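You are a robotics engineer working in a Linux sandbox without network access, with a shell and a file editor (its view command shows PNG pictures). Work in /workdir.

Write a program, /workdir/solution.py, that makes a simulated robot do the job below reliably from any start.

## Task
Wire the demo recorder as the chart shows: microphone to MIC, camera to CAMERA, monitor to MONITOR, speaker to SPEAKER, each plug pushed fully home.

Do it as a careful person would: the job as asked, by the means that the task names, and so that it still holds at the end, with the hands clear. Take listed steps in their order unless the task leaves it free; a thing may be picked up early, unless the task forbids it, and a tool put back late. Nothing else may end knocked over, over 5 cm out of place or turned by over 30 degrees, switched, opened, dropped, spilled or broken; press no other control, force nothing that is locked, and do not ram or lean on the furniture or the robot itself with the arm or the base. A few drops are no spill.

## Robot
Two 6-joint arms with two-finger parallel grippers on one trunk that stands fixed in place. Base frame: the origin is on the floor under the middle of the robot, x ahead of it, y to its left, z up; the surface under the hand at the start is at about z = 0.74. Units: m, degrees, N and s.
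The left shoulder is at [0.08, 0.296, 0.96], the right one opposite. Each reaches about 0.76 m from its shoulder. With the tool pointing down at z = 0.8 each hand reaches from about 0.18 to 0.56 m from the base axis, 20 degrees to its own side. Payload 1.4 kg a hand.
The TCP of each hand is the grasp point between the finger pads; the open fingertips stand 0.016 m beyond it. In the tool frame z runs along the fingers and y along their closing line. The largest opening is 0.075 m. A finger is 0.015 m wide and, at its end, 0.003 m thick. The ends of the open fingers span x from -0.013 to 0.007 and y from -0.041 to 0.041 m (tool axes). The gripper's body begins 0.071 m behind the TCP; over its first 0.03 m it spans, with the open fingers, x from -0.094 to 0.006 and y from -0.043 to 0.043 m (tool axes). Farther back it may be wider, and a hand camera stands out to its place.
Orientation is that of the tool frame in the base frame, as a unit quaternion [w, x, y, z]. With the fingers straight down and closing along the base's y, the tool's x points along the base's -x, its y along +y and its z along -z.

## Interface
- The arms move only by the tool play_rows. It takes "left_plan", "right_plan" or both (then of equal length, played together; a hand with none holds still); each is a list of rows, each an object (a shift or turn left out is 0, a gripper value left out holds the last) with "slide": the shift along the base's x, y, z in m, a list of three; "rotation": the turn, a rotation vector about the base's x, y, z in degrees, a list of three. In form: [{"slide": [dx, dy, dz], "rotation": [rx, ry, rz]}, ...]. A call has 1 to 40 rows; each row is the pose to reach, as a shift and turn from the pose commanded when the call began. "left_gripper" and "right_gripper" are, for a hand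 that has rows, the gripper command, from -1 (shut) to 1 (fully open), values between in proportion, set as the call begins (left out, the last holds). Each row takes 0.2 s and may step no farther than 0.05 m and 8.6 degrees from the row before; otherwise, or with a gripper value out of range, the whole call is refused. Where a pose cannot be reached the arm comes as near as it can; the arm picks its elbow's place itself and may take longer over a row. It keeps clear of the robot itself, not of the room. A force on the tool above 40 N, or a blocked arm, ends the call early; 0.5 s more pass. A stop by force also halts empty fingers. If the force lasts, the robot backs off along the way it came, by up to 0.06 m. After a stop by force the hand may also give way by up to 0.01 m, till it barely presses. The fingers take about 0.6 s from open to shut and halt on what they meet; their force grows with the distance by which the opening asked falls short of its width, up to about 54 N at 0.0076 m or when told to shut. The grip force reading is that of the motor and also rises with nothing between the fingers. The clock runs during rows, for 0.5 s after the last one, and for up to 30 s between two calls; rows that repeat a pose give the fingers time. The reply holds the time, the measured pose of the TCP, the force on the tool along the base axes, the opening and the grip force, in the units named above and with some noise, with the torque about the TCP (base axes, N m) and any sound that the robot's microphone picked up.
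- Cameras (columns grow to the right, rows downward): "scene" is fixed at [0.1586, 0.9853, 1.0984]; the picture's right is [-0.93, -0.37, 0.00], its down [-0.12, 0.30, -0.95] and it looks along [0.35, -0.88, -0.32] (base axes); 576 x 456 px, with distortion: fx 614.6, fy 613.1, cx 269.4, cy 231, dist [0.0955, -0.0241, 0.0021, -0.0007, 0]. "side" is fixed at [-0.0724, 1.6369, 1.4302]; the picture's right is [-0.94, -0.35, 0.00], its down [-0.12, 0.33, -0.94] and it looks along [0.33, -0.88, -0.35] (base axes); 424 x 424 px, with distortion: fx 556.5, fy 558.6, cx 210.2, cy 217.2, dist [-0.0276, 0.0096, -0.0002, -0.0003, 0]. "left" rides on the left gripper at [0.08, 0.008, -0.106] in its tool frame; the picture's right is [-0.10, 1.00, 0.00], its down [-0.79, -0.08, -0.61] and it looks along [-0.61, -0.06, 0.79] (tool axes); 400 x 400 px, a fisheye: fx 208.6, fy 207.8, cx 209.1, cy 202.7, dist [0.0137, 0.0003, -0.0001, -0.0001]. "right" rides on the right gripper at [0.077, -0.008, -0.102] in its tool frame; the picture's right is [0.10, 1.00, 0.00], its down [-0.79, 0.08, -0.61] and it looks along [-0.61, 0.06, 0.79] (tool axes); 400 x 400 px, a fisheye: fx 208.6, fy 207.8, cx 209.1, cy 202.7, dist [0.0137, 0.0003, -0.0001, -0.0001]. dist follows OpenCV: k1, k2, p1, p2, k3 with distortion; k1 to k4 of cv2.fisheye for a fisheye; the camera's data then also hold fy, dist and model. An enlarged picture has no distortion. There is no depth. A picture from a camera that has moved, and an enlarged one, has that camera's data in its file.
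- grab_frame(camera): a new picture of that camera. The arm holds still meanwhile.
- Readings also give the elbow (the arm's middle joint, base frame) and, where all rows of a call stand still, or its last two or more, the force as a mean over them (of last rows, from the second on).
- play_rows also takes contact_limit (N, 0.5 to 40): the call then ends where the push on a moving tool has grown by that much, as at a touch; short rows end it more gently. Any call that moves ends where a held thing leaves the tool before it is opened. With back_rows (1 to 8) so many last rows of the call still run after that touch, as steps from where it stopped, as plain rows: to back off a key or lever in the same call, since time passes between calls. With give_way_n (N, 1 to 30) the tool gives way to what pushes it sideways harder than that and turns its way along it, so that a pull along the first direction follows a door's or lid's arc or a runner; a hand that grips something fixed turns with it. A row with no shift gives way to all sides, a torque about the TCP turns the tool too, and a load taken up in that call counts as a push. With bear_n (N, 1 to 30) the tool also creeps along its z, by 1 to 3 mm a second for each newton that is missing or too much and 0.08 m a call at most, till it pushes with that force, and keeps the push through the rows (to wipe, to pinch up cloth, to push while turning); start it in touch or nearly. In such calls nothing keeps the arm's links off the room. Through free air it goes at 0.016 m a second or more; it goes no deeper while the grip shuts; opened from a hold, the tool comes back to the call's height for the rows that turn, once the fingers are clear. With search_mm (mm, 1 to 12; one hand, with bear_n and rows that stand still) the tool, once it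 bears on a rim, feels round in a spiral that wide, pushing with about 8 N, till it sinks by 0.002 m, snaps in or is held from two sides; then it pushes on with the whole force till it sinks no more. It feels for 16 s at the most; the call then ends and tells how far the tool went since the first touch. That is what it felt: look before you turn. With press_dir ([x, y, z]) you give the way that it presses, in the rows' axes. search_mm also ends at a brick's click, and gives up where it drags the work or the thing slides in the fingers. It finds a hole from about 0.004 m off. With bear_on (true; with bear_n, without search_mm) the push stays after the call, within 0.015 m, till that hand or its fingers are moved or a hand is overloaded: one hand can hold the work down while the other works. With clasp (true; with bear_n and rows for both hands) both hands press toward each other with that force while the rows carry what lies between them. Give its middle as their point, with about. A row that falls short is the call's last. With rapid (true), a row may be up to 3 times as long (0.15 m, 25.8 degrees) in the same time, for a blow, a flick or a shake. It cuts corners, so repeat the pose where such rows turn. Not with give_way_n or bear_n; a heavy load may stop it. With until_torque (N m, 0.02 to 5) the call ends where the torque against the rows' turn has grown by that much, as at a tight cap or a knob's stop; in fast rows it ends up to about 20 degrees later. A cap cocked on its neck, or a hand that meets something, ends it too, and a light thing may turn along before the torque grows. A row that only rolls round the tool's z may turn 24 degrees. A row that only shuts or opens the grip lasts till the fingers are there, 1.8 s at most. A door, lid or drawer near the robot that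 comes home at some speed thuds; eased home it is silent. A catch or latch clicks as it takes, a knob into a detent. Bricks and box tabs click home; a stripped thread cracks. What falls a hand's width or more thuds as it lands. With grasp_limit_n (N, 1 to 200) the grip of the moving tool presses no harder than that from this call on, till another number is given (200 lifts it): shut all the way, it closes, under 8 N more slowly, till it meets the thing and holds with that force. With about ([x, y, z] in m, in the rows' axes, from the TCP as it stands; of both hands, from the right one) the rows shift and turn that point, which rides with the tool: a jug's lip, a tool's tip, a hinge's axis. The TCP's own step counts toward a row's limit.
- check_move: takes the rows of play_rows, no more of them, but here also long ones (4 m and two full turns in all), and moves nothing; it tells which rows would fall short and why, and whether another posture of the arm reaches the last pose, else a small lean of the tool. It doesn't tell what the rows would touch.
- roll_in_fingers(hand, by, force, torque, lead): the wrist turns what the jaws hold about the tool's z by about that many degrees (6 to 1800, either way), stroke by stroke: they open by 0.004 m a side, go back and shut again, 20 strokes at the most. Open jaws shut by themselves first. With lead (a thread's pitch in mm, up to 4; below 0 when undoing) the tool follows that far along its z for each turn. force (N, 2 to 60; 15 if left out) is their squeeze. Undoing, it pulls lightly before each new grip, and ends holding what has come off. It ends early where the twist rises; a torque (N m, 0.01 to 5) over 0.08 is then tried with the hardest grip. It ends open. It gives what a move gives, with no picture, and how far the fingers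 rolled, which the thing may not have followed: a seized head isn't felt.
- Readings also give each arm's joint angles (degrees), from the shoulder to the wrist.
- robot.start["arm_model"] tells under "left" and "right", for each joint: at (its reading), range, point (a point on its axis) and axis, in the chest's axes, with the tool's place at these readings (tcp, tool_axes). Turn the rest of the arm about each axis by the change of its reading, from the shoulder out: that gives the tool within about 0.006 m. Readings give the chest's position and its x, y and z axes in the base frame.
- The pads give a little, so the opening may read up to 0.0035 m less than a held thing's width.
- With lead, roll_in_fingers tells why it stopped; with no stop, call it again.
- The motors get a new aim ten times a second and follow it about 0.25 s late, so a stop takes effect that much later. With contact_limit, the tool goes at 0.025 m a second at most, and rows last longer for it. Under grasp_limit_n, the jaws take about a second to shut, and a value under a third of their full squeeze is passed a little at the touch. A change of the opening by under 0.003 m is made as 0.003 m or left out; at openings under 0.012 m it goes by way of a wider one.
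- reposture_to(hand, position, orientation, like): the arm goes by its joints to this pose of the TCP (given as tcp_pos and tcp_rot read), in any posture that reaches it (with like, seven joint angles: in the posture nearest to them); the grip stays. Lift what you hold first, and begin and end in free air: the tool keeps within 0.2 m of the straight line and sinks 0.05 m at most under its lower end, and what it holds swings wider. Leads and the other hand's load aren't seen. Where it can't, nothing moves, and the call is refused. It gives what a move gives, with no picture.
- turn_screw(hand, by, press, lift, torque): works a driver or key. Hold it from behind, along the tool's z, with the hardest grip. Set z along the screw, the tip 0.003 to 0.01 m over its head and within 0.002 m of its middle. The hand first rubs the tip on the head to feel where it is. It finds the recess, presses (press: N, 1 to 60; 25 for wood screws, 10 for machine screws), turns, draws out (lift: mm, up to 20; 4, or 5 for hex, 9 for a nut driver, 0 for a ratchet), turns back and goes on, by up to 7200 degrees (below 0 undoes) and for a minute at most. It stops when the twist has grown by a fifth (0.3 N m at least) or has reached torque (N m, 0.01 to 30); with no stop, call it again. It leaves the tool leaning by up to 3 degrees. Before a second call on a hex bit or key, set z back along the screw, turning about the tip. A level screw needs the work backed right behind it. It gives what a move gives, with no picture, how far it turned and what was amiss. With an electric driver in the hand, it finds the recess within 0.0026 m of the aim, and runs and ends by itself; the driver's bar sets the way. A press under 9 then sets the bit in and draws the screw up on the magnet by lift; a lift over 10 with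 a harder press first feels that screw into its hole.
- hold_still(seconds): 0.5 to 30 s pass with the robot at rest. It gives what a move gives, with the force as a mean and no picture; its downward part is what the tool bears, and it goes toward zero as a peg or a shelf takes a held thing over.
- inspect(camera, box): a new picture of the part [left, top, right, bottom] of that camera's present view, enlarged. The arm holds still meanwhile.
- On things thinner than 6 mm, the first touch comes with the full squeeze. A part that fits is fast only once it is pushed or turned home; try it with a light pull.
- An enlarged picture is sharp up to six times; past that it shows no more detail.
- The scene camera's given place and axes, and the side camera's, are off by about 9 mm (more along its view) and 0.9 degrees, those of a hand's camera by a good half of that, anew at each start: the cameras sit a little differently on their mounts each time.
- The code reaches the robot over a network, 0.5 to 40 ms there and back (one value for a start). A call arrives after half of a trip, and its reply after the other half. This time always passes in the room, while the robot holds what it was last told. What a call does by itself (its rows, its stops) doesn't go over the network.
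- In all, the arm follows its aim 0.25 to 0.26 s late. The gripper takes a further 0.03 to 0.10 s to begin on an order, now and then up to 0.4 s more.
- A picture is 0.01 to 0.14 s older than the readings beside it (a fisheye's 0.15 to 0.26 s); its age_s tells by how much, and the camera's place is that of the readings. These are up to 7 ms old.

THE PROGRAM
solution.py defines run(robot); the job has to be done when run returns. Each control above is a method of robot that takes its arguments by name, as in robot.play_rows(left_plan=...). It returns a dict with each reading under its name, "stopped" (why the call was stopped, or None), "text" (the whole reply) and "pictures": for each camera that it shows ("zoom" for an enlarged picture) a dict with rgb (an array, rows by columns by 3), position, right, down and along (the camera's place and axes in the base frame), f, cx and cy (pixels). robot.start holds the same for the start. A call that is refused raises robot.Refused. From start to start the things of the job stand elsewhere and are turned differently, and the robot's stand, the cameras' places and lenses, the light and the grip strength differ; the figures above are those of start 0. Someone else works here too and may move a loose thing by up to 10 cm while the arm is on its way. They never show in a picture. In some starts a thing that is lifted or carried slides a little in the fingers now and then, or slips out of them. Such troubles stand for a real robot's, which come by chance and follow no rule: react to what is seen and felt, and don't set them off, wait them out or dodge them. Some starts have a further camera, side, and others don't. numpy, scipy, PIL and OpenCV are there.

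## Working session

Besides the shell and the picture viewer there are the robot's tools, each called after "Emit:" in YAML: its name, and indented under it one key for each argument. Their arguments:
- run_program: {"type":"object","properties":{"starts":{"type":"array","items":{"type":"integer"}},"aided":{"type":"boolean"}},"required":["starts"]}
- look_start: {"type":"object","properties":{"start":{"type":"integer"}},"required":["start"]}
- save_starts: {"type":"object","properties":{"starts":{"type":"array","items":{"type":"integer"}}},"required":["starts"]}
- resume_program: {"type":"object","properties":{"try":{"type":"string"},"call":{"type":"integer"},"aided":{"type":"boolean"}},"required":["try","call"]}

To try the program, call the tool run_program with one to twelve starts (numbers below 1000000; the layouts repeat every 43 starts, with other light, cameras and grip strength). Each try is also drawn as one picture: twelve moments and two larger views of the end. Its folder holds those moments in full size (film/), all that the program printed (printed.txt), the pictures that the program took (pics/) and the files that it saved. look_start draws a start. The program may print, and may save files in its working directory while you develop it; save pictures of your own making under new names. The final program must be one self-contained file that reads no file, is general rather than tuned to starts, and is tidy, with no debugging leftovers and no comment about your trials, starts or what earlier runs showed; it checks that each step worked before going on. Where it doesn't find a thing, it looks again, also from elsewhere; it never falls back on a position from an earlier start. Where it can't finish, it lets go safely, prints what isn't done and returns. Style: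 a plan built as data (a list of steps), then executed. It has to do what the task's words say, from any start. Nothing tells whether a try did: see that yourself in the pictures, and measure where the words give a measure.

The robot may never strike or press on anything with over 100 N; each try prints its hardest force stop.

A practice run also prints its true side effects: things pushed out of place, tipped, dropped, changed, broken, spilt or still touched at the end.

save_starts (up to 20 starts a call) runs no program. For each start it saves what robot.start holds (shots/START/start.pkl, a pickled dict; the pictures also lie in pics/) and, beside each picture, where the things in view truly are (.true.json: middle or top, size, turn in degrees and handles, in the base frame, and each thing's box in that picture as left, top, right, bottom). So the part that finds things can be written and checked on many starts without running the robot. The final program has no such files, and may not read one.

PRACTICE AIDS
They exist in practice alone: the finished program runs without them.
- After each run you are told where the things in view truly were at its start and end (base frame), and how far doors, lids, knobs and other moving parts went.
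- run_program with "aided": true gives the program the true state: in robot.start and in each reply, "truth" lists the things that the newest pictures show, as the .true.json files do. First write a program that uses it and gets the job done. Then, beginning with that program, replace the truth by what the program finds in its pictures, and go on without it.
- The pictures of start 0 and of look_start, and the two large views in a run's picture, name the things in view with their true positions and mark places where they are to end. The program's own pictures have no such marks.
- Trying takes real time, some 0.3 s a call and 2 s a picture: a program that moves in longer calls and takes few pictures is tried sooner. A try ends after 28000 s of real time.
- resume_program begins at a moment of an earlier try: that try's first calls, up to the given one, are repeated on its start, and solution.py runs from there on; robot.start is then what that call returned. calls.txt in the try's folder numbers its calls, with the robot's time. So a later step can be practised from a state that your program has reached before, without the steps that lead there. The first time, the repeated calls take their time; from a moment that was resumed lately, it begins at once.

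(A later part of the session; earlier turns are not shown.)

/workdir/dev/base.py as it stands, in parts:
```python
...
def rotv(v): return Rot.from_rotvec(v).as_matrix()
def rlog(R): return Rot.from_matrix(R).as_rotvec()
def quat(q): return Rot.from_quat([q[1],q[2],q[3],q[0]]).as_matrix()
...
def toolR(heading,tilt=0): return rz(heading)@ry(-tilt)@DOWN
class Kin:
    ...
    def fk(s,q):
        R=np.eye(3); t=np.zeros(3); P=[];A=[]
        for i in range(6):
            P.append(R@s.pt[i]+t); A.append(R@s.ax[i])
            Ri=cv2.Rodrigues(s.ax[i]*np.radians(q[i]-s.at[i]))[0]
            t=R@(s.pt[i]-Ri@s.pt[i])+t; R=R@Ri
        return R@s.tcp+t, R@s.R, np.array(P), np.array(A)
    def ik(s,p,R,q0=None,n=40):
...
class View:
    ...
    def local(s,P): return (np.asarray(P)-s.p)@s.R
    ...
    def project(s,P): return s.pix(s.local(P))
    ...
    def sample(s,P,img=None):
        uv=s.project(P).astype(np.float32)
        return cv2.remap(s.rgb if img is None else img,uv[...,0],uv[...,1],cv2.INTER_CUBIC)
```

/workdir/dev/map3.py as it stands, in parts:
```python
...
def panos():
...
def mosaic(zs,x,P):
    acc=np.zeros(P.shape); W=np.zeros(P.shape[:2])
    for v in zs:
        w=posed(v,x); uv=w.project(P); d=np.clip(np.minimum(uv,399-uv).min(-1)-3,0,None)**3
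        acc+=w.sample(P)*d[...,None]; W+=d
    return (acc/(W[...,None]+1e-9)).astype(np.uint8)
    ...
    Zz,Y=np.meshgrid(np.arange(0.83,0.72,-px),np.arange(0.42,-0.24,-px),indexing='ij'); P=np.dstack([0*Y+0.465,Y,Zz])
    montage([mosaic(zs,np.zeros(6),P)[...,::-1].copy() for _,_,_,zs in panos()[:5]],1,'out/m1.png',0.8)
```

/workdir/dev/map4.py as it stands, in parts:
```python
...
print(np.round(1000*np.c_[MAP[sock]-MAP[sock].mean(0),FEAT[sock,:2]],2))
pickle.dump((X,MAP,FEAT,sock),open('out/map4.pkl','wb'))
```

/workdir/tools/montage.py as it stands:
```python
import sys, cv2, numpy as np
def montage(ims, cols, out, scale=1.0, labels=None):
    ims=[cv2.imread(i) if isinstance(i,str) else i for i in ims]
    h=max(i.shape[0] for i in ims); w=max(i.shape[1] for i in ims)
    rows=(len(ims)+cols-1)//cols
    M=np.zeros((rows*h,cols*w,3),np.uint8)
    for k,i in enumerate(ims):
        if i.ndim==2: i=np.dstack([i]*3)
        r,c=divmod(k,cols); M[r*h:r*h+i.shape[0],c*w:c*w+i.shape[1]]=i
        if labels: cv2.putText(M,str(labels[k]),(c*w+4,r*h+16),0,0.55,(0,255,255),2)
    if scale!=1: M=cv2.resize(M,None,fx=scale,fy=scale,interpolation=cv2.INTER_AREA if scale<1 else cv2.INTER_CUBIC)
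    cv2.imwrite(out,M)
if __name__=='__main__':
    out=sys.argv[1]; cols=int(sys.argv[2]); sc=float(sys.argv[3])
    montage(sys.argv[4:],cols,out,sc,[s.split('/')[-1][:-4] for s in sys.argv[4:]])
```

```bash
cd /workdir; cat > dev/map5.py <<'E'
import sys; sys.path.insert(0,'dev')
from map3 import *
X,MAP,FEAT,sock=pickle.load(open('out/map4.pkl','rb')); PA=panos(); X0=0.465
S=MAP[sock]; o=S[2:6].mean(0); u=S[0]-S[7]; u=S[1]-S[6]; u/=np.linalg.norm(u); w=np.array([-u[1],u[0]])
k=(S[2]-S[5])@u/0.168
print(k,np.round(1000*np.c_[(S-o)@u,(S-o)@w]/k,2))
px=0.0002
Vv,U=np.meshgrid(np.arange(0.034,-0.05,-px),np.arange(0.31,-0.31,-px),indexing='ij')
Q=o+k*(U[...,None]*u+Vv[...,None]*w); P=np.dstack([0*U+X0,Q])
ims=[];Ws=[]
for x,(run,h,v,zs) in zip(X,PA):
    m=mosaic(zs,x,P); ims.append(m)
    d=np.linalg.norm(P-v.p,axis=-1); Ws.append((cv2.erode(m.max(2),np.ones((9,9)))>0)/d**8)
T=(sum(i*w[...,None] for i,w in zip(ims,Ws))/(sum(Ws)[...,None]+1e-9)).astype(np.uint8)
cv2.imwrite('out/face.png',T[...,::-1]); 
T=T[...,::-1].copy()
for v in np.arange(0.03,-0.05,-0.01):
    r=int(round((0.034-v)/px)); T[r,::4]=(0,255,255); cv2.putText(T,'%d'%round(v*1000),(0,r),0,0.5,(0,255,255)); cv2.putText(T,'%d'%round(v*1000),(1555,r),0,0.5,(0,255,255))
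for v in np.arange(0.3,-0.31,-0.02):
    c=int(round((0.31-v)/px)); T[::4,c]=(0,255,255); cv2.putText(T,'%d'%round(v*1000),(c,415),0,0.5,(0,255,255))
montage([T[:,:1550],T[:,1550:]],1,'out/m1.png',1)
E
python3 dev/map5.py; fc-list 2>/dev/null | head; find / -name "*.ttf" -o -name "*.otf" 2>/dev/null | head; python3 -c "
from PIL import ImageFont; f=ImageFont.load_default(30); print(f, f.getname())"
```

```text
1.0358687950067296 [[ 2.5524e+02 -9.0000e-02]
 [ 1.6600e+02 -2.0000e-02]
 [ 8.3990e+01 -3.0000e-02]
 [ 2.8000e+01  1.0000e-02]
 [-2.7980e+01  2.0000e-02]
 [-8.4010e+01  0.0000e+00]
 [-1.6596e+02 -2.0000e-02]
 [-2.5998e+02 -1.0000e-01]]
<PIL.ImageFont.FreeTypeFont object at 0x7f51f992dd30> ('Aileron', 'Regular')
```

View /workdir/out/m1.png

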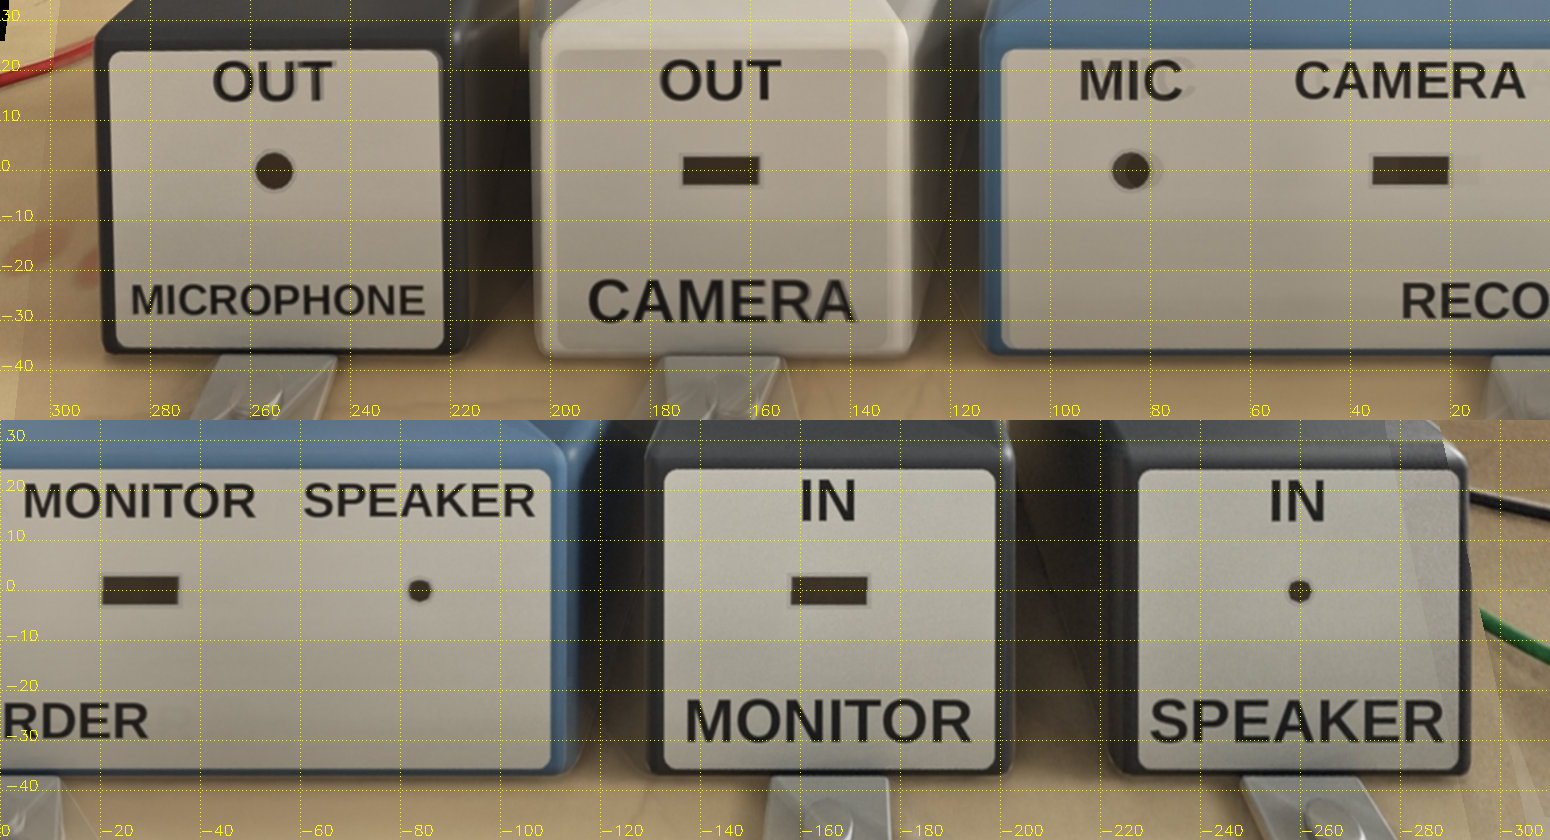

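```bash
cd /workdir; cat > dev/panel.py <<'E'
from base import *
from PIL import Image, ImageDraw, ImageFont
from scipy.optimize import least_squares
import copy
GLYPHS = dict(A=(722, 25, 699), C=(722, 41, 692), D=(722, 67, 680), E=(667, 67, 628), H=(722, 67, 655),
              I=(278, 67, 211), K=(722, 67, 714), M=(833, 67, 766), N=(722, 67, 655), O=(778, 41, 736),
              P=(667, 67, 633), R=(722, 67, 703), S=(667, 29, 627), T=(611, 11, 599), U=(722, 60, 661))
def render_word(text,px):
    """ink image at 100 px an em"""
    font=ImageFont.load_default(200)
    W=sum(GLYPHS[c][0] for c in text); out=np.zeros((138,W//5+1),np.float32); x=0
    for c in text:
        im=Image.new('L',(300,300)); ImageDraw.Draw(im).text((30,10),c,255,font,stroke_width=6); im=im.crop(im.getbbox())
        adv,a,b=GLYPHS[c]; out[:,(x+a)//5:(x+b)//5]=cv2.resize(np.float32(im),((x+b)//5-(x+a)//5,138),interpolation=cv2.INTER_AREA)/255; x+=adv
    return out
if __name__=='__main__':
    T=cv2.imread('out/face.png').mean(2).astype(np.float32); px=0.2
    bg=cv2.morphologyEx(cv2.GaussianBlur(T,(0,0),1.5),cv2.MORPH_CLOSE,np.ones((45,45))); ink=1-T/(bg+1e-3)
    for text,y,z,em in [('OUT',255.5,18,11.8),('MICROPHONE',254.4,-26,8.7),('OUT',166,18,11.8),('CAMERA',166,-26,12.2),('MIC',84,18,11.5),('CAMERA',28,18,10.5),('MONITOR',-28,18,10),('SPEAKER',-84,18,9.7),('RECORDER',0,-26,10.4),('IN',-166,18,12),('MONITOR',-166,-26,12.2),('IN',-260,18,12),('SPEAKER',-260,-26,12.2)]:
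        w=cv2.GaussianBlur(render_word(text,0),(0,0),5)
        Zz,Y=np.meshgrid(np.arange(z+5.6,z-5.6,-px),np.arange(y+w.shape[1]/400*em+.5,y-w.shape[1]/400*em-.5,-px),indexing='ij')
        obs=cv2.remap(ink,np.float32((310-Y)/px),np.float32((34-Zz)/px),cv2.INTER_LINEAR)
        from scipy.ndimage import map_coordinates
        def f(x):
            t=map_coordinates(w,[(x[1]-Zz)/x[2]*200+68.5,(x[0]-Y)/x[2]*200+w.shape[1]/2-.5],order=1); return (t*x[3]+x[4]-obs).ravel()
        s=least_squares(f,[y,z,em,.8,0],diff_step=1e-4); print(text,np.round(s.x[:3],2),round(np.sqrt(1-np.var(s.fun)/np.var(obs)),3))
    n,lab,st,cen=cv2.connectedComponentsWithStats(np.uint8(ink[140:200]>0.38))
    print([(round(310-c[0]*px,1),round(s[2]*px,1),round(s[3]*px,1),round(s[4]*px*px,1)) for s,c in zip(st,cen) if 300<s[4]<3000 and s[3]<45])
E
PYTHONPATH=dev python3 dev/panel.py
```

```text
Traceback (most recent call last):
  File "/workdir/dev/panel.py", line 1, in <module>
    from base import *
  File "/workdir/dev/base.py", line 1, in <module>
    import numpy as np, cv2, pickle, time
ModuleNotFoundError: No module named 'cv2'
```

```bash
cd /workdir; python3 dev/panel.py
```

```text
OUT [255.59  17.84  11.69] 0.971
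MICROPHONE [254.62 -25.9    8.6 ] 0.951
OUT [166.07  18.07  11.81] 0.977
CAMERA [165.69 -26.14  12.35] 0.928
MIC [83.99 18.11 11.67] 0.932
CAMERA [28.11 18.03 10.65] 0.926
MONITOR [-27.87  17.98   9.93] 0.95
SPEAKER [-83.73  18.07   9.66] 0.932
RECORDER [  0.16 -26.08  10.48] 0.942
IN [-165.62   18.01   12.02] 0.961
MONITOR [-165.62  -26.05   12.24] 0.945
IN [-259.49   17.92   12.01] 0.96
SPEAKER [-259.33  -26.12   12.27] 0.919
[(np.float64(255.2), np.float64(7.6), np.float64(7.4), np.float64(42.2)), (np.float64(83.9), np.float64(7.6), np.float64(7.4), np.float64(42.3)), (np.float64(165.9), np.float64(15.4), np.float64(5.6), np.float64(85.5)), (np.float64(27.9), np.float64(15.4), np.float64(5.8), np.float64(84.6)), (np.float64(-28.0), np.float64(15.4), np.float64(5.8), np.float64(85.4)), (np.float64(-165.8), np.float64(15.4), np.float64(5.6), np.float64(84.7)), (np.float64(-83.9), np.float64(4.6), np.float64(4.4), np.float64(15.6)), (np.float64(-259.9), np.float64(4.6), np.float64(4.4), np.float64(15.6))]
```

```bash
cd /workdir; cat > dev/panel.py <<'E'
from base import *
from PIL import Image, ImageDraw, ImageFont
from scipy.optimize import least_squares
import copy, functools
GLYPHS = dict(A=(722, 25, 699), C=(722, 41, 692), D=(722, 67, 680), E=(667, 67, 628), H=(722, 67, 655),
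              I=(278, 67, 211), K=(722, 67, 714), M=(833, 67, 766), N=(722, 67, 655), O=(778, 41, 736),
              P=(667, 67, 633), R=(722, 67, 703), S=(667, 29, 627), T=(611, 11, 599), U=(722, 60, 661))
WORDS=[('OUT',255.3,55,11.8),('MICROPHONE',255.3,11,8.7),('OUT',166.05,55,11.8),('CAMERA',166,11,12.3),('MIC',84,55,11.7),('CAMERA',28.1,55,10.65),('MONITOR',-27.9,55,9.93),('SPEAKER',-83.8,55,9.66),('RECORDER',0.15,11,10.48),('IN',-165.7,55,12),('MONITOR',-165.7,11,12.24),('IN',-259.6,55,12),('SPEAKER',-259.5,11,12.27)]
HOLES=[(255.2,7.4,None),(166,15.2,5.6),(84,7.4,None),(28,15.2,5.6),(-28,15.2,5.6),(-84,4.5,None),(-166,15.2,5.6),(-260,4.5,None)]
def make_marks():
    K=10; font=ImageFont.load_default(200); marks=[]
    ink=np.zeros((70*K,640*K),np.float32); col=lambda y:(320-y)*K; row=lambda z:(70-z)*K
    for text,y,z,em in WORDS:
        y+=sum(GLYPHS[c][0] for c in text)*em/2000; edges=[y]
        r0,r1=round(row(z+.345*em)),round(row(z-.345*em))
        for c in text:
            im=Image.new('L',(300,300)); ImageDraw.Draw(im).text((30,10),c,255,font,stroke_width=6)
            adv,a,b=np.array(GLYPHS[c])*em/1000; c0,c1=round(col(y-a)),round(col(y-b))
            ink[r0:r1,c0:c1]=cv2.resize(np.float32(im.crop(im.getbbox()))/255,(c1-c0,r1-r0),interpolation=cv2.INTER_AREA); y-=adv; edges.append(y)
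        n=max(1,round((edges[0]-y)/22)); cuts=np.linspace(edges[0]+1.2,y-1.2,n+1)
        marks+=[((a+b)/2,z,a-b,.69*em+3.4) for a,b in zip(cuts,cuts[1:])]
    Z,Y=np.meshgrid(70-(np.arange(70*K)+.5)/K,320-(np.arange(640*K)+.5)/K,indexing='ij')
    for y,w,h in HOLES:
        ink[(np.hypot(Y-y,Z-37)<w/2) if h is None else (abs(Y-y)<w/2)&(abs(Z-37)<h/2)]=1
        marks.append((y,37,w+8,(h or w)+8))
    return cv2.resize(ink,None,fx=.5,fy=.5,interpolation=cv2.INTER_AREA),np.array(marks)/1000
INK,MARKS=make_marks()
MIC=np.array([0.,0.,0.])
def markpos(k):
    y,z=MARKS[k,:2]
    if y>0.21: return np.array([MIC[0]+MIC[2]*(y-0.255),y+MIC[1],z])
    return np.array([0,y,z])
@functools.lru_cache(None)
def template(k,step,by,bz):
    y,z,w,h=MARKS[k]; ny,nz=int(w/2/step),int(h/2/step)
    c,r=(0.32-y)/0.0002-.5,(0.07-z)/0.0002-.5; c0=int(c)-150
    src=cv2.GaussianBlur(INK[:,c0:c0+300],(0,0),sigmaX=by,sigmaY=bz)
    R,C=np.meshgrid(np.arange(-nz,nz+1)*step/0.0002+r,np.arange(-ny,ny+1)*step/0.0002+c-c0,indexing='ij')
    return -cv2.remap(src,np.float32(C),np.float32(R),cv2.INTER_LINEAR)
def score_maps(v,radius):
    """v posed in the row frame"""
    g=np.float32(v.rgb).mean(2); out=[]
    for k in range(len(MARKS)):
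        p=markpos(k); uv=v.project(p+[[0,0,0],[0,.001,0],[0,0,.001]])
        if v.local(p)[2]<0.02 or uv.min()<5 or uv.max()>394 or v.p[0]>-0.02: continue
        foot=.001/np.linalg.norm(uv[1:]-uv[0],axis=1)
        if foot.max()>0.0032: continue
        step=0.0002 if foot.min()<0.0004 and radius<0.005 else 0.0005
        t=template(k,step,*np.maximum(1,np.round(foot*0.8/0.0002))); n=int(radius/step)
        nz,ny=np.array(t.shape)//2+n
        Z,Y=np.meshgrid(-np.arange(-nz,nz+1)*step,-np.arange(-ny,ny+1)*step,indexing='ij')
        patch=v.sample(p+np.dstack([0*Y,Y,Z]),g)
        out.append((k,p,step,cv2.matchTemplate(patch,t,cv2.TM_CCOEFF_NORMED),foot))
    return out
def peak(m,step):
    r,c=np.unravel_index(m.argmax(),m.shape); n=len(m)//2
    if min(r,c)==0 or max(r,c)==2*n: return 0,np.zeros(3)
    sub=lambda a,b,d:(a-d)/(2*(a-2*b+d)-1e-9)
    return m[r,c],-step*np.array([0,c-n+sub(*m[r,c-1:c+2]),r-n+sub(*m[r-1:r+2,c])])
def sight(v,radius,least=0.72):
    """-> mark index, ray in camera axes, sigma (rad)"""
    out=[]
    for k,p,step,m,foot in score_maps(v,radius):
        s,d=peak(m,step)
        if s>least:
            q=v.local(p+d); out.append((k,q/np.linalg.norm(q),np.hypot(0.00008,0.15*foot.min())/np.linalg.norm(q),s))
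    return out
def posed(v,x):
    w=copy.copy(v); w.p=v.p+x[:3]; w.R=rotv(x[3:])@v.R; return w
def resid(v,S):
    if not S: return np.zeros(0)
    q=v.local(np.array([markpos(s[0]) for s in S])); q/=np.linalg.norm(q,axis=1)[:,None]
    return ((q-np.array([s[1] for s in S]))/np.array([s[2] for s in S])[:,None]).ravel()
def refine(vs,x,radii,sp=0.02,sr=0.06):
    x0=np.array(x)
    for r in radii:
        S=sum((sight(posed(v,x),r) for v in vs),[])
        if len(S)<2: return x,S,None
        for fs in ((12,4) if r>0.003 else (2,)):
            s=least_squares(lambda x:np.r_[resid(posed(vs[0],x),S),(x-x0)[:3]/sp,(x-x0)[3:]/sr],x,loss='cauchy',f_scale=fs,x_scale=[.001]*3+[.005]*3); x=s.x
    return x,S,s
def vote(vs,x,radius=0.04):
    v0=posed(vs[0],x); acc=0
    for v in vs:
      for k,p,step,m,foot in score_maps(posed(v,x),radius):
        d=abs(p[1]-v0.p[1]); n=2*int((0.001+0.06*d)/step)+1
        acc=acc+cv2.dilate(np.clip(m-0.45,0,1)**2,np.ones((n,n)))/(1+(d/0.12)**2)
    if np.ndim(acc)==0: return x
    s,d=peak(cv2.GaussianBlur(acc,(0,0),1.5),0.0005); x=np.array(x); x[:3]-=d; return x
E
cat > dev/map6.py <<'E'
import sys; sys.path.insert(0,'dev')
import map3, panel
from panel import *
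np.set_printoptions(suppress=True,linewidth=150,precision=2)
PA=map3.panos(); ROW=np.array([0.468,0.083,0.74]); X=[];SS=[]
for run,h,v,zs in PA:
    for z in zs: z.p=z.p-ROW
    best=None
    for dx in (-0.025,0,0.025):
        x=vote(zs,np.array([dx,0,0,0,0,0.])); x,S,s=refine(zs,x,(0.006,0.006,0.004,0.002))
        n=(np.abs(resid(posed(zs[0],x),S)).reshape(-1,3).max(1)<3).sum()
        if best is None or n>best[0]: best=(n,x,S)
    n,x,S=best; X.append(x); SS.append(S); print(run,h,n,len(S),x[:3]*1000,np.degrees(x[3:]))
for it in range(2):
    def res(z):
        panel.MIC[:]=z[:3]
        return np.concatenate([resid(posed(p[3][0],z[3+6*k:][:6]),S) for k,(p,S) in enumerate(zip(PA,SS))])
    s=least_squares(res,np.r_[panel.MIC,np.ravel(X)],loss='cauchy',f_scale=3,x_scale='jac'); res(s.x); X=list(s.x[3:].reshape(-1,6))
    print('mic',panel.MIC*[1000,1000,57.3],np.sqrt(np.mean(s.fun**2)),np.median(np.abs(s.fun)))
    SS=[sum((sight(posed(z,x),0.002) for z in p[3]),[]) for p,x in zip(PA,X)]
B={}
for p,x,S in zip(PA,X,SS):
    w=posed(p[3][0],x)
    for k,ray,sg,sc in S:
        d=w.R@ray; m=markpos(k); B.setdefault(k,[]).append([*(1000*(w.p+d*(m[0]-w.p[0])/d[0]-m))[1:],sc])
for k in sorted(B): print(k,MARKS[k,:2]*1000,len(B[k]),np.median(B[k],0),np.std(B[k],0)[:2])
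pickle.dump(X,open('out/map6.pkl','wb'))
E
time python3 dev/map6.py
```

```text
008_start0 left 30 32 [26.49 -3.44 -5.1 ] [-2.38  1.32  1.14]
008_start0 left 31 31 [28.32  1.02 -5.19] [-1.41  1.47  1.26]
008_start0 left 35 35 [30.1   3.54 -6.39] [-0.64  1.29  1.28]
008_start0 right 48 48 [ 2.71 -4.55  1.34] [0.04 1.26 0.37]
008_start0 right 24 24 [ 0.19 -1.81  2.37] [0.54 1.01 0.65]
008_start43 left 33 34 [ 9.81 -4.32 -2.66] [-2.09  1.69  1.44]
008_start43 left 40 40 [12.06  0.14 -2.85] [-1.13  1.77  1.41]
008_start43 left 35 35 [13.43  2.56 -4.5 ] [-0.37  1.54  1.48]
008_start43 right 45 45 [16.09 -7.63 -3.54] [-0.05  0.49  1.25]
008_start43 right 23 23 [13.17 -5.26 -2.65] [0.43 0.25 1.58]
mic [ 0.02 -0.36  0.07] 0.8866310619220604 0.4732768837546386
mic [ 0.02 -0.36  0.07] 0.8862907056869868 0.473155385171284
0 [255.3  55. ] 5 [ 0.07 -0.    0.97] [0.09 0.03]
1 [276.08  11.  ] 4 [-0.13  0.01  0.92] [0.02 0.01]
2 [255.3  11. ] 6 [-0.05 -0.01  0.94] [0.09 0.04]
3 [234.52  11.  ] 7 [-0.01  0.01  0.95] [0.08 0.07]
4 [166.05  55.  ] 12 [0.03 0.03 0.97] [0.05 0.06]
5 [180.09  11.  ] 12 [-0.09 -0.06  0.92] [0.07 0.07]
6 [151.91  11.  ] 10 [-0.12 -0.09  0.92] [0.08 0.07]
7 [84. 55.] 9 [0.04 0.1  0.94] [0.06 0.04]
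8 [40.38 55.  ] 14 [0.04 0.08 0.92] [0.05 0.07]
9 [15.82 55.  ] 12 [0.01 0.03 0.93] [0.05 0.07]
10 [-15.58  55.  ] 16 [0.05 0.04 0.95] [0.06 0.05]
11 [-40.22  55.  ] 13 [ 0.03 -0.03  0.94] [0.07 0.05]
12 [-71.53  55.  ] 17 [0.   0.07 0.92] [0.07 0.04]
13 [-96.07  55.  ] 12 [0.05 0.13 0.93] [0.09 0.06]
14 [20.94 11.  ] 12 [ 0.08 -0.05  0.94] [0.12 0.07]
15 [ 0.15 11.  ] 16 [-0.05 -0.06  0.92] [0.11 0.07]
16 [-20.64  11.  ] 16 [ 0.03 -0.04  0.95] [0.13 0.06]
17 [-165.7   55. ] 11 [-0.02  0.07  0.97] [0.06 0.07]
18 [-145.63   11.  ] 10 [0.08 0.01 0.95] [0.08 0.04]
19 [-165.7   11. ] 11 [-0.04 -0.04  0.96] [0.09 0.04]
20 [-185.77   11.  ] 13 [ 0.11 -0.05  0.93] [0.1  0.05]
21 [-259.6   55. ] 6 [-0.03  0.01  0.97] [0.06 0.03]
22 [-238.93   11.  ] 7 [ 0.12 -0.04  0.92] [0.05 0.03]
23 [-259.5   11. ] 6 [0.06 0.   0.91] [0.04 0.03]
24 [-280.07   11.  ] 5 [ 0.13 -0.02  0.92] [0.04 0.03]
25 [255.2  37. ] 5 [ 0.34 -0.02  0.99] [0.15 0.04]
26 [166.  37.] 14 [ 0.08 -0.03  0.99] [0.28 0.07]
27 [84. 37.] 9 [ 0.05 -0.01  0.99] [0.16 0.04]
28 [28. 37.] 11 [-0.11 -0.02  0.99] [0.28 0.07]
29 [-28.  37.] 13 [-0.17 -0.01  0.99] [0.26 0.05]
30 [-84.  37.] 16 [-0.15 -0.05  0.99] [0.25 0.07]
31 [-166.   37.] 11 [-0.22 -0.01  0.99] [0.18 0.05]
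32 [-260.   37.] 6 [-0.3  -0.07  0.99] [0.16 0.04]
real	0m11.600s
user	0m11.890s
sys	0m0.256s
```

```bash
cd /workdir; sed -i "s/('OUT',255.3,55/('OUT',255,55/; s/('MICROPHONE',255.3/('MICROPHONE',254.9/; s/HOLES=\[(255.2/HOLES=[(255/" dev/panel.py
cat > dev/err1.py <<'E'
import sys; sys.path.insert(0,'dev')
from panel import *
np.set_printoptions(suppress=True,linewidth=170,precision=2)
ROW=np.array([0.468,0.083,0.74]); D={}
for run in ('008_start0','008_start43'):
    L=pickle.load(open(f'runs/{run}/log.pkl','rb'))
    for i,e in enumerate(L):
        if e[0]!='pic': continue
        h=e[2]; v=View(e[1]['pictures'][h]); v.p=v.p-ROW; r=L[i-1][1]; best=None
        for dx in (0,0.015,0.03):
            x=vote([v],np.array([dx,0,0,0,0.02,0.02])); x,S,s=refine([v],x,(0.006,0.006,0.004,0.0025))
            n=(np.abs(resid(posed(v,x),S)).reshape(-1,3).max(1)<3).sum()
            if best is None or n>best[0]: best=(n,x,S)
            if n>=14: break
        n,x,S=best
        if n>=7: D.setdefault((run,h),[]).append(dict(q=np.array(r[h+'_joint angles'])[[0,1,3,4,5,6]],v=v,x=x,S=S,r=r,cmd=L[i-1][3],n=n))
        if run=='008_start0' and h=='left' and n>=7: print(n,len(S),np.array(r[h+'_joint angles']),x[:3]*1000,np.degrees(x[3:]))
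pickle.dump(D,open('out/err1.pkl','wb')); print({k:len(v) for k,v in D.items()})
E
time python3 dev/err1.py
```

```text
24 24 [  6.9  -2.6   0.  141.7  -1.5  93.6   5.1] [25.97 -2.45 -6.13] [-2.43  0.95  0.97]
28 28 [ 25.2   8.8   0.  127.8   3.7 106.   18.9] [27.44  1.74 -6.  ] [-1.5   0.93  1.18]
28 28 [ 43.1  18.    0.  117.4  10.8 116.5  34.4] [28.9   4.18 -7.59] [-0.7   0.64  1.23]
13 13 [ 30.8  13.6   0.  135.2   2.7  76.8 -23.9] [20.47 -5.02 -9.14] [-0.48  1.84  1.99]
26 26 [ 11.5  -5.2   0.  136.5  17.5  98.1  13. ] [25.48 -1.14 -8.14] [-1.92  0.41  1.32]
17 17 [ 43.4  18.6   0.  102.   31.4  84.5 -10.5] [21.84 -1.86 -8.68] [-0.06  1.97  2.19]
8 9 [-18.1 -11.    0.  140.6  33.4  76.6 -40.4] [23.45 -9.87 -9.63] [-2.7   0.44  2.52]
25 25 [ 55.7   9.1   0.  117.3  45.1 113.5  71.3] [ 28.     6.48 -13.53] [ 0.3  -0.5   2.14]
13 14 [-26.4 -12.9   0.  131.9  35.9  88.1  -4. ] [25.66 -4.79 -7.19] [-2.68 -0.53  2.23]
14 14 [ 29.3  13.3   0.  129.3  24.4 108.4  53.4] [27.38  5.4  -9.67] [-0.52 -0.22  2.24]
16 17 [ 24.9  -2.6   0.  124.8  54.1 108.2  75. ] [ 23.01   4.95 -10.13] [-0.06 -0.45  2.34]
20 21 [ 31.8   5.5   0.  124.6  31.6  94.8  12.4] [24.9   0.26 -8.84] [-0.67  0.93  2.43]
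18 18 [ 31.4   8.6   0.  122.8  20.1  81.  -15.7] [19.83 -5.   -8.08] [-0.42  1.8   2.12]
20 22 [ 33.   12.5   0.  107.4  42.4  83.2 -18.3] [20.14 -4.22 -8.75] [-0.38  1.59  2.63]
21 23 [ 27.7  -2.9   0.  126.2  45.2  88.3  -5.6] [22.34 -4.13 -9.82] [-0.63  1.09  2.22]
23 23 [ 41.6  19.1   0.  122.2  28.  103.   49.7] [ 28.51   4.43 -11.11] [-0.    0.16  2.34]
25 26 [37.5 18.1  0.  99.6 51.3 94.8 20.9] [24.15 -1.91 -9.94] [-0.02  0.63  2.43]
9 9 [-15.1   2.1   0.  131.3  27.7 103.1  36.1] [24.79  2.45 -6.1 ] [-2.06 -0.82  1.95]
15 16 [ 13.   -6.6   0.  125.5  53.4 109.1  65.1] [23.73  6.1  -8.04] [-0.8  -0.31  2.39]
18 18 [ 19.4   6.6   0.  124.5  37.5 106.7  52.7] [25.81  5.3  -8.03] [-0.66 -0.1   2.58]
16 18 [ -5.9  -4.9   0.  126.6  40.6  68.4 -48.6] [21.15 -9.9  -6.97] [-2.25  2.06  2.25]
22 22 [ 43.7  26.3   0.   86.3  67.1 120.   89.9] [28.06  8.45 -8.74] [ 0.39 -0.31  2.42]
23 24 [ 39.7  15.5   0.  105.9  59.4 107.2  90.1] [ 24.79   7.71 -11.18] [ 0.71 -0.28  2.37]
17 19 [ 18.8  -6.8   0.  128.   35.4  73.8 -33.2] [18.35 -7.79 -8.03] [-0.96  2.07  2.25]
20 22 [ 44.9  14.2   0.  112.2  26.1  83.2 -12.1] [21.01 -2.   -9.23] [0.12 1.92 2.07]
{('008_start0', 'left'): 25, ('008_start0', 'right'): 19, ('008_start43', 'left'): 27, ('008_start43', 'right'): 20}
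real	0m26.071s
user	0m25.964s
sys	0m0.288s
```

```bash
cd /workdir; cat > dev/err2.py <<'E'
import sys; sys.path.insert(0,'dev')
from panel import *
np.set_printoptions(suppress=True,linewidth=170,precision=2)
ROW=np.array([0.468,0.083,0.74]); D=pickle.load(open('out/err1.pkl','rb'))
def grav(K,q):
    p,R,P,A=K.fk(q)
    com=[(1,0.5*(P[1]+P[2]),1.2),(2,0.5*(P[2]+P[3]),1.0),(3,P[4],0.4),(4,P[5],0.35),(5,p+R@[-0.035,0,-0.1],0.7)]
    t=np.zeros(6)
    for j,c,m in com:
        t[:j+1]+=(np.cross(c-P[:j+1],[0,0,-9.81*m])*A[:j+1]).sum(1)
    return t
for (run,h),E in D.items():
    K=Kin(pickle.load(open(f"shots/{run.split('start')[1]}/start.pkl",'rb'))['arm_model'][h])
    for e in E:
        e['fk']=K.fk(e['q']); e['g']=grav(K,e['q'])
        qc,_=K.ik(*e['cmd'],e['q']); e['lag']=qc-e['q']
    if run=='008_start0' and h=='left': print('fk vs read',np.abs([e['fk'][0]-e['r'][h+'_tcp_pos'] for e in E]).max(0)*1000, 'grav',np.mean([e['g'] for e in E],0),np.std([e['g'] for e in E],0))
    def pred(e,z):
        p,R,P,A=e['fk']; v=e['v']; dq=np.radians(z[:6]+z[15:21]*e['g']+z[21:27]*np.tanh(e['lag']/0.1)+z[33:39]*np.tanh(e['g']/0.05))
        c=v.p+ROW; w=dq@A+R@np.radians(z[9:12])+np.radians(z[27:30]); t=dq@np.cross(A,c-P)+R@z[6:9]/1000+np.cross(np.radians(z[27:30]),c-P[0])+z[30:33]/1000
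        w=w+[0,0,np.radians(z[14])]; t=t+np.r_[z[12:14]/1000,0]+np.cross([0,0,np.radians(z[14])],v.p)
        return np.r_[t,w]
    for name,sg in (('offs',[3]*6+[8]*3+[.6]*3+[30,30,3]+[1e-5]*24),('+grav',[3]*6+[8]*3+[.6]*3+[30,30,3]+[1]*6+[1e-5]*18),('+lash',[3]*6+[8]*3+[.6]*3+[30,30,3]+[1]*12+[1e-5]*12),('+glash',[3]*6+[8]*3+[.6]*3+[30,30,3]+[1]*6+[1e-5]*12+[1]*6),('+base',[3]*6+[8]*3+[.6]*3+[30,30,3]+[1]*12+[1]*3+[5]*3+[1]*6)):
        sg=np.array(sg)
        def res(z): return np.r_[np.concatenate([(pred(e,z*sg)-e['x'])/([.0005]*3+[.002]*3)*min(1,e['n']/20) for e in E]),z]
        s=least_squares(res,np.zeros(39),loss='soft_l1'); z=s.x*sg
        r=np.array([pred(e,z)-e['x'] for e in E if e['n']>12])*([1000]*3+[57.3]*3)
        print(run,h,name,'rms',r.std(0))
        if name in('+grav','+base'): print('    dq',z[:6],'mount',z[6:12],'row',z[12:15],'\n    g',z[15:21],*(('lash',z[21:27],'base',z[27:33],z[33:]) if name=='+base' else ()))
    print('lag',np.mean([e['lag'] for e in E],0),np.std([e['lag'] for e in E],0))
E
time python3 dev/err2.py
```

```text
fk vs read [0.49 0.46 0.4 ] grav [ 0.    5.8   4.96  0.62 -0.04 -0.  ] [0.   1.38 0.33 0.28 0.1  0.  ]
008_start0 left offs rms [1.02 1.18 1.49 0.42 0.22 0.28]
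008_start0 left +grav rms [0.84 0.98 1.38 0.38 0.19 0.25]
    dq [-0.26 -1.85  0.83  0.92  0.03  2.51] mount [-4.71  2.74 12.29  0.41 -0.9  -0.1 ] row [24.28 -2.66 -0.27] 
    g [-0.    0.16  0.07  0.62  2.02  0.03]
008_start0 left +lash rms [0.65 0.76 1.43 0.38 0.19 0.2 ]
008_start0 left +glash rms [0.83 1.02 1.39 0.36 0.17 0.22]
008_start0 left +base rms [0.5  0.65 0.91 0.08 0.17 0.1 ]
    dq [-0.36  0.1   0.18  1.32 -0.87  2.58] mount [-6.03  2.59  9.78  0.42 -0.88 -0.1 ] row [23.67 -1.35 -0.25] 
    g [-0.    0.04  0.07  0.62  1.07  0.01] lash [-0.17 -0.02 -0.   -0.05 -0.06 -0.08] base [ 0.19 -1.48  0.04  0.52 -0.04 -5.42] [-0.    0.01  0.02  0.12  0.27  0.11]
lag [ 0.05  0.31 -0.66  0.25  0.26  0.27] [0.39 0.72 0.8  0.67 0.54 0.53]
008_start0 right offs rms [1.52 1.17 0.61 0.24 0.26 0.21]
008_start0 right +grav rms [1.48 1.08 0.67 0.18 0.27 0.21]
    dq [-0.53 -0.51  0.1  -0.65 -0.86  0.15] mount [  9.7    3.36 -12.87  -0.21   0.06  -0.04] row [15.99 -1.69  0.55] 
    g [-0.    0.05  0.09  0.67 -0.08  0.01]
008_start0 right +lash rms [1.45 0.88 0.7  0.2  0.24 0.14]
008_start0 right +glash rms [1.43 1.03 0.67 0.18 0.25 0.2 ]
008_start0 right +base rms [1.37 0.84 0.61 0.13 0.23 0.15]
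    dq [-0.41  0.44  0.16 -0.46 -1.04  0.22] mount [  9.06   3.28 -14.19  -0.16   0.12  -0.04] row [15.26 -1.55  0.62] 
    g [ 0.    0.04 -0.02  0.64 -0.49  0.01] lash [-0.25 -0.06 -0.02 -0.04 -0.1  -0.17] base [ 0.34 -0.98 -0.05  0.38 -0.04 -3.89] [0.   0.05 0.02 0.21 0.27 0.12]
lag [ 0.33 -0.22  0.29 -0.47  0.53 -0.35] [0.39 1.1  1.04 0.95 1.09 0.73]
008_start43 left offs rms [0.95 0.83 0.91 0.36 0.25 0.26]
008_start43 left +grav rms [0.75 0.79 0.85 0.33 0.21 0.25]
    dq [-0.41 -1.28  0.31  1.07 -0.34  2.29] mount [ 5.86  0.77 -2.25  0.05 -0.37 -0.09] row [24.7  -1.83 -0.19] 
    g [0.   0.14 0.11 0.41 1.33 0.03]
008_start43 left +lash rms [0.73 0.54 0.9  0.33 0.21 0.15]
008_start43 left +glash rms [0.78 0.78 0.84 0.33 0.19 0.22]
008_start43 left +base rms [0.65 0.38 0.74 0.08 0.18 0.07]
    dq [-0.49  0.28 -0.08  1.58 -1.03  2.35] mount [ 4.77  0.78 -4.62  0.04 -0.38 -0.09] row [23.97 -0.82 -0.17] 
    g [-0.    0.04  0.05  0.5   0.58  0.01] lash [-0.17 -0.05 -0.   -0.06 -0.09 -0.13] base [ 0.14 -1.26  0.05  0.52 -0.02 -5.8 ] [-0.    0.03 -0.01  0.13  0.22  0.15]
lag [-0.16  0.33 -0.72  0.25 -0.09  0.09] [0.39 0.72 0.8  0.68 0.55 0.55]
008_start43 right offs rms [1.26 0.99 0.71 0.19 0.23 0.22]
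008_start43 right +grav rms [1.14 0.96 0.74 0.13 0.21 0.22]
    dq [-0.65  0.09 -0.03 -1.04 -0.88 -0.9 ] mount [ 2.3   1.25 -0.87 -0.85 -0.84 -0.04] row [14.6  -1.94  0.38] 
    g [-0.    0.02  0.09  0.87 -0.06  0.01]
008_start43 right +lash rms [1.05 0.84 0.64 0.15 0.23 0.14]
008_start43 right +glash rms [1.17 0.93 0.77 0.07 0.16 0.18]
008_start43 right +base rms [1.1  0.75 0.5  0.1  0.2  0.11]
    dq [-0.5   0.98 -0.01 -0.6  -1.09 -0.74] mount [ 2.14  1.07 -1.09 -0.73 -0.77 -0.04] row [14.07 -1.71  0.49] 
    g [-0.    0.01 -0.01  1.   -0.37  0.01] lash [-0.22 -0.04 -0.05 -0.04 -0.12 -0.16] base [ 0.4  -1.07 -0.05  0.35 -0.05 -3.23] [ 0.    0.1  -0.   -0.    0.19  0.23]
lag [ 0.41 -0.39  0.42 -0.62  0.54 -0.24] [0.38 1.08 1.02 1.12 1.2  0.9 ]
real	0m20.038s
user	0m19.975s
sys	0m0.247s
```

```bash
cd /workdir
cat > dev/err3.py <<'E'
import sys; sys.path.insert(0,'dev')
from base import *
np.set_printoptions(suppress=True,linewidth=170,precision=2)
for run in ('008_start0','008_start43'):
  L=pickle.load(open(f'runs/{run}/log.pkl','rb')); M=[e for e in L if e[0]=='move']
  for h in ('left','right'):
    K=Kin(pickle.load(open(f"shots/{run.split('start')[1]}/start.pkl",'rb'))['arm_model'][h]); prev=None; R=[]
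    for e in M:
        if e[2]!=h: continue
        r=e[1]; q=np.array(r[h+'_joint angles'])[[0,1,3,4,5,6]]
        q,_=K.ik(np.array(r[h+'_tcp_pos']),quat(r[h+'_tcp_rot']),q); qc,err=K.ik(*e[3],q)
        if prev is not None and err<1e-3:
            p=prev[0]*0.1+e[3][0]*0.9; qq,_=K.ik(p,rotv(0.1*rlog(prev[1]@e[3][1].T))@e[3][1],qc); R.append((qc-qq,qc-q))
        prev=e[3]
    R=np.array(R); print(run,h)
    for j in range(6):
        up=R[R[:,0,j]>0.5,1,j]; dn=R[R[:,0,j]<-0.5,1,j]; print('  j',j,'up %.2f+-%.2f  down %.2f+-%.2f'%(up.mean(),up.std(),dn.mean(),dn.std()))
E
python3 dev/err3.py
```

```text
008_start0 left
  j 0 up 0.39+-0.16  down -0.30+-0.22
  j 1 up 0.75+-0.38  down -0.83+-0.14
  j 2 up 0.51+-0.21  down -1.11+-0.34
  j 3 up 0.74+-0.34  down -0.45+-0.28
  j 4 up 0.76+-0.18  down -0.29+-0.16
  j 5 up 0.76+-0.22  down -0.18+-0.24
008_start0 right
  j 0 up 0.54+-0.42  down -0.27+-0.45
  j 1 up 0.37+-0.50  down -1.64+-0.34
  j 2 up 1.68+-0.23  down -0.34+-0.52
  j 3 up -0.01+-0.58  down -1.86+-0.52
  j 4 up 1.46+-0.46  down -0.70+-0.59
  j 5 up 0.40+-0.31  down -1.12+-0.38
008_start43 left
  j 0 up 0.23+-0.09  down -0.53+-0.10
  j 1 up 0.75+-0.28  down -0.82+-0.32
  j 2 up 0.71+-0.22  down -1.17+-0.23
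  j 3 up 0.75+-0.28  down -0.55+-0.16
  j 4 up 0.43+-0.13  down -0.74+-0.12
  j 5 up 0.60+-0.20  down -0.49+-0.10
008_start43 right
  j 0 up 0.57+-0.33  down -0.45+-0.48
  j 1 up 0.20+-0.54  down -1.83+-0.21
  j 2 up 1.98+-0.18  down -0.16+-0.61
  j 3 up -0.09+-0.78  down -2.13+-0.36
  j 4 up 1.50+-0.53  down -0.94+-0.75
  j 5 up 0.54+-0.40  down -1.33+-0.35
```

```bash
cd /workdir; cat dev/base.py > solution.py
cat >> solution.py <<'E'
LOG=[]
def run(robot):
    np.set_printoptions(suppress=True,linewidth=170,precision=2)
    last=dict(robot.start)
    cmd={h:[np.array(last[h+'_tcp_pos']),toolR(0)] for h in('left','right')}
    def move(h,p,R,hold=0,**k):
        p0,R0=cmd[h]; d=np.array(p)-p0; w=np.degrees(rlog(R@R0.T))
        n=max(1,int(np.ceil(max(np.linalg.norm(d)/0.03,np.linalg.norm(w)/6))))
        rows=[dict(slide=list(d*(i+1)/n),rotation=list(w*(i+1)/n)) for i in range(n)]
        r=robot.play_rows(**{h+'_plan':rows+rows[-1:]*hold},**k)
        cmd[h]=[np.array(p,float),R]; last.update(r)
    for h,y in (('left',0.2),('right',-0.1)):
        K=Kin(last['arm_model'][h])
        def meas():
            q=np.array(last[h+'_joint angles'])[[0,1,3,4,5,6]]
            return K.ik(np.array(last[h+'_tcp_pos']),quat(last[h+'_tcp_rot']),q)[0],q
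        move(h,[0.38,y,0.82],toolR(0,30),2)
        qc,_=K.ik(*cmd[h],meas()[1]); q0=qc.copy()
        for k,st in enumerate([0.25]*10+[0]*2+[-0.25]*18+[0]*2+[0.25]*12):
            qc=qc+st; move(h,*K.fk(qc)[:2]); q,qq=meas(); print(h,'%.2f'%(qc-q0)[0],q-q0,qq-q0,last[h+'_force'])
        r=robot.hold_still(seconds=5); last.update(r); print(meas()[0]-q0)
        move(h,[0.3,0.42 if h=='left' else -0.4,0.95],toolR(0,30))
E
```

```text
(no output)
```

Emit:
run_program:
  starts: [0]
  aided: true

```text
start 0: the program ran to its end; ended at 87 s after 94 calls; force stops 0; side effects: none; picture: runs/009_start0/film.png
truly, at the start (base frame, m): red microphone lead middle [0.521, 0.453, 0.744]; red microphone plug middle [0.376, 0.438, 0.747], turned 86.0 degrees; red microphone plug middle [0.663, 0.417, 0.747], turned -94.0 degrees; grey video lead middle [0.442, 0.537, 0.743]; grey video plug middle [0.312, 0.5, 0.746], turned 95.0 degrees; grey video plug middle [0.578, 0.524, 0.746], turned -85.0 degrees; black video lead middle [0.49, -0.385, 0.743]; black video plug middle [0.354, -0.389, 0.746], turned 102.0 degrees; black video plug middle [0.615, -0.332, 0.746], turned -78.0 degrees; green speaker lead middle [0.576, -0.308, 0.743]; green speaker plug middle [0.447, -0.268, 0.746], turned 83.0 degrees; green speaker plug middle [0.716, -0.303, 0.746], turned -97.0 degrees; wiring chart middle [0.717, 0.096, 0.873], turned -96.0 degrees
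truly, at the end (base frame, m): red microphone lead middle [0.521, 0.453, 0.744]; red microphone plug middle [0.376, 0.438, 0.747], turned 86.0 degrees; red microphone plug middle [0.663, 0.417, 0.747], turned -94.0 degrees; grey video lead middle [0.442, 0.537, 0.743]; grey video plug middle [0.312, 0.5, 0.746], turned 95.0 degrees; grey video plug middle [0.578, 0.524, 0.746], turned -85.0 degrees; black video lead middle [0.49, -0.385, 0.743]; black video plug middle [0.354, -0.389, 0.746], turned 102.0 degrees; black video plug middle [0.615, -0.332, 0.746], turned -78.0 degrees; green speaker lead middle [0.576, -0.308, 0.743]; green speaker plug middle [0.447, -0.268, 0.746], turned 83.0 degrees; green speaker plug middle [0.716, -0.303, 0.746], turned -97.0 degrees
 1.82 0.55 2.17 0.3  1.3 ] [-1.0, 1.1, -2.5]
right 0.00 [ 0.1   1.37  0.5   1.82 -0.13  1.06] [ 0.08  1.42  0.45  1.87 -0.1   1.  ] [-0.9, 0.0, -2.7]
right -0.25 [-0.03  1.27 -0.04  1.55 -0.2   0.68] [-0.02  1.32 -0.15  1.67 -0.2   0.8 ] [-0.9, 0.1, -2.2]
right -0.50 [-0.57  1.2  -0.21  1.51 -0.81  0.34] [-0.52  1.22 -0.35  1.57 -0.8   0.3 ] [-0.9, 0.3, -3.2]
right -0.75 [-0.54  0.98 -0.68  1.49 -0.8   0.14] [-0.52  0.92 -0.65  1.47 -0.9   0.1 ] [-1.1, 0.5, -2.1]
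right -1.00 [-0.97  0.41 -0.68  0.69 -1.33 -0.14] [-0.92  0.52 -0.75  0.77 -1.4  -0.2 ] [-0.6, 1.4, -2.2]
right -1.25 [-1.01  0.36 -1.05  0.71 -1.51 -0.19] [-1.02  0.42 -1.15  0.77 -1.4  -0.2 ] [-1.0, 1.1, -3.3]
right -1.50 [-1.27  0.17 -1.1   0.31 -1.63 -0.39] [-1.32  0.22 -1.15  0.47 -1.6  -0.4 ] [-2.1, 0.1, -3.0]
right -1.75 [-1.59 -0.14 -1.35  0.29 -1.87 -0.74] [-1.62 -0.18 -1.35  0.27 -1.8  -0.7 ] [-0.9, 1.0, -2.5]
right -2.00 [-1.76 -0.22 -1.79  0.27 -2.04 -0.95] [-1.72 -0.28 -1.75  0.17 -2.   -0.9 ] [-1.3, 1.5, -3.1]
right -2.00 [-1.8  -0.3  -1.88  0.13 -2.05 -1.14] [-1.82 -0.28 -1.85  0.17 -2.   -1.  ] [0.1, 0.2, -1.4]
right -2.00 [-1.81 -0.28 -1.93  0.17 -2.04 -1.04] [-1.82 -0.28 -1.95  0.17 -2.   -1.  ] [-0.9, -0.3, -3.0]
right -1.75 [-1.77 -0.39 -1.74 -0.31 -2.03 -1.05] [-1.82 -0.28 -1.85 -0.13 -2.1  -1.  ] [0.5, 0.9, -1.4]
right -1.50 [-1.71 -0.38 -1.75 -0.29 -2.01 -1.  ] [-1.72 -0.28 -1.95 -0.13 -2.   -1.  ] [0.4, 0.2, -1.2]
right -1.25 [-1.62 -0.33 -1.77 -0.3  -1.97 -0.92] [-1.62 -0.28 -1.95 -0.13 -2.   -1.  ] [0.3, 0.7, -0.7]
right -1.00 [-1.48 -0.35 -1.78 -0.27 -1.96 -1.02] [-1.52 -0.28 -1.85 -0.13 -2.   -0.9 ] [3.1, 2.6, -0.2]
right -0.75 [-1.45 -0.3  -1.84 -0.14 -1.97 -0.85] [-1.42 -0.28 -1.85 -0.13 -2.   -0.9 ] [1.3, 0.6, 0.5]
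right -0.50 [-1.27 -0.27 -1.85 -0.1  -1.86 -0.57] [-1.32 -0.28 -1.85 -0.13 -1.9  -0.5 ] [1.5, 0.1, 1.4]
right -0.25 [-1.06 -0.3  -1.52 -0.12 -1.84 -0.56] [-1.02 -0.28 -1.65 -0.03 -1.8  -0.6 ] [2.1, -0.7, 0.7]
right 0.00 [-0.83 -0.24 -1.55  0.2  -1.53 -0.35] [-0.82 -0.18 -1.55  0.17 -1.5  -0.3 ] [1.2, 0.1, 1.4]
right 0.25 [-0.58 -0.24 -1.49  0.53 -1.34 -0.09] [-0.62 -0.18 -1.55  0.57 -1.4  -0.1 ] [1.0, -0.3, 1.3]
right 0.50 [-0.27 -0.19 -0.78  0.54 -1.04  0.02] [-0.22 -0.18 -0.85  0.57 -0.9   0.1 ] [0.4, -0.5, 1.5]
right 0.75 [-0.25 -0.16 -0.32  0.67 -0.98  0.24] [-0.22 -0.18 -0.25  0.67 -1.    0.3 ] [0.2, -0.1, 1.7]
right 1.00 [-0.02  0.21 -0.22  0.95 -0.78  0.54] [-0.02  0.22 -0.25  1.07 -0.8   0.6 ] [1.2, -1.8, 1.9]
[ 0.31  0.32 -0.22  1.14 -0.28  0.68]
```

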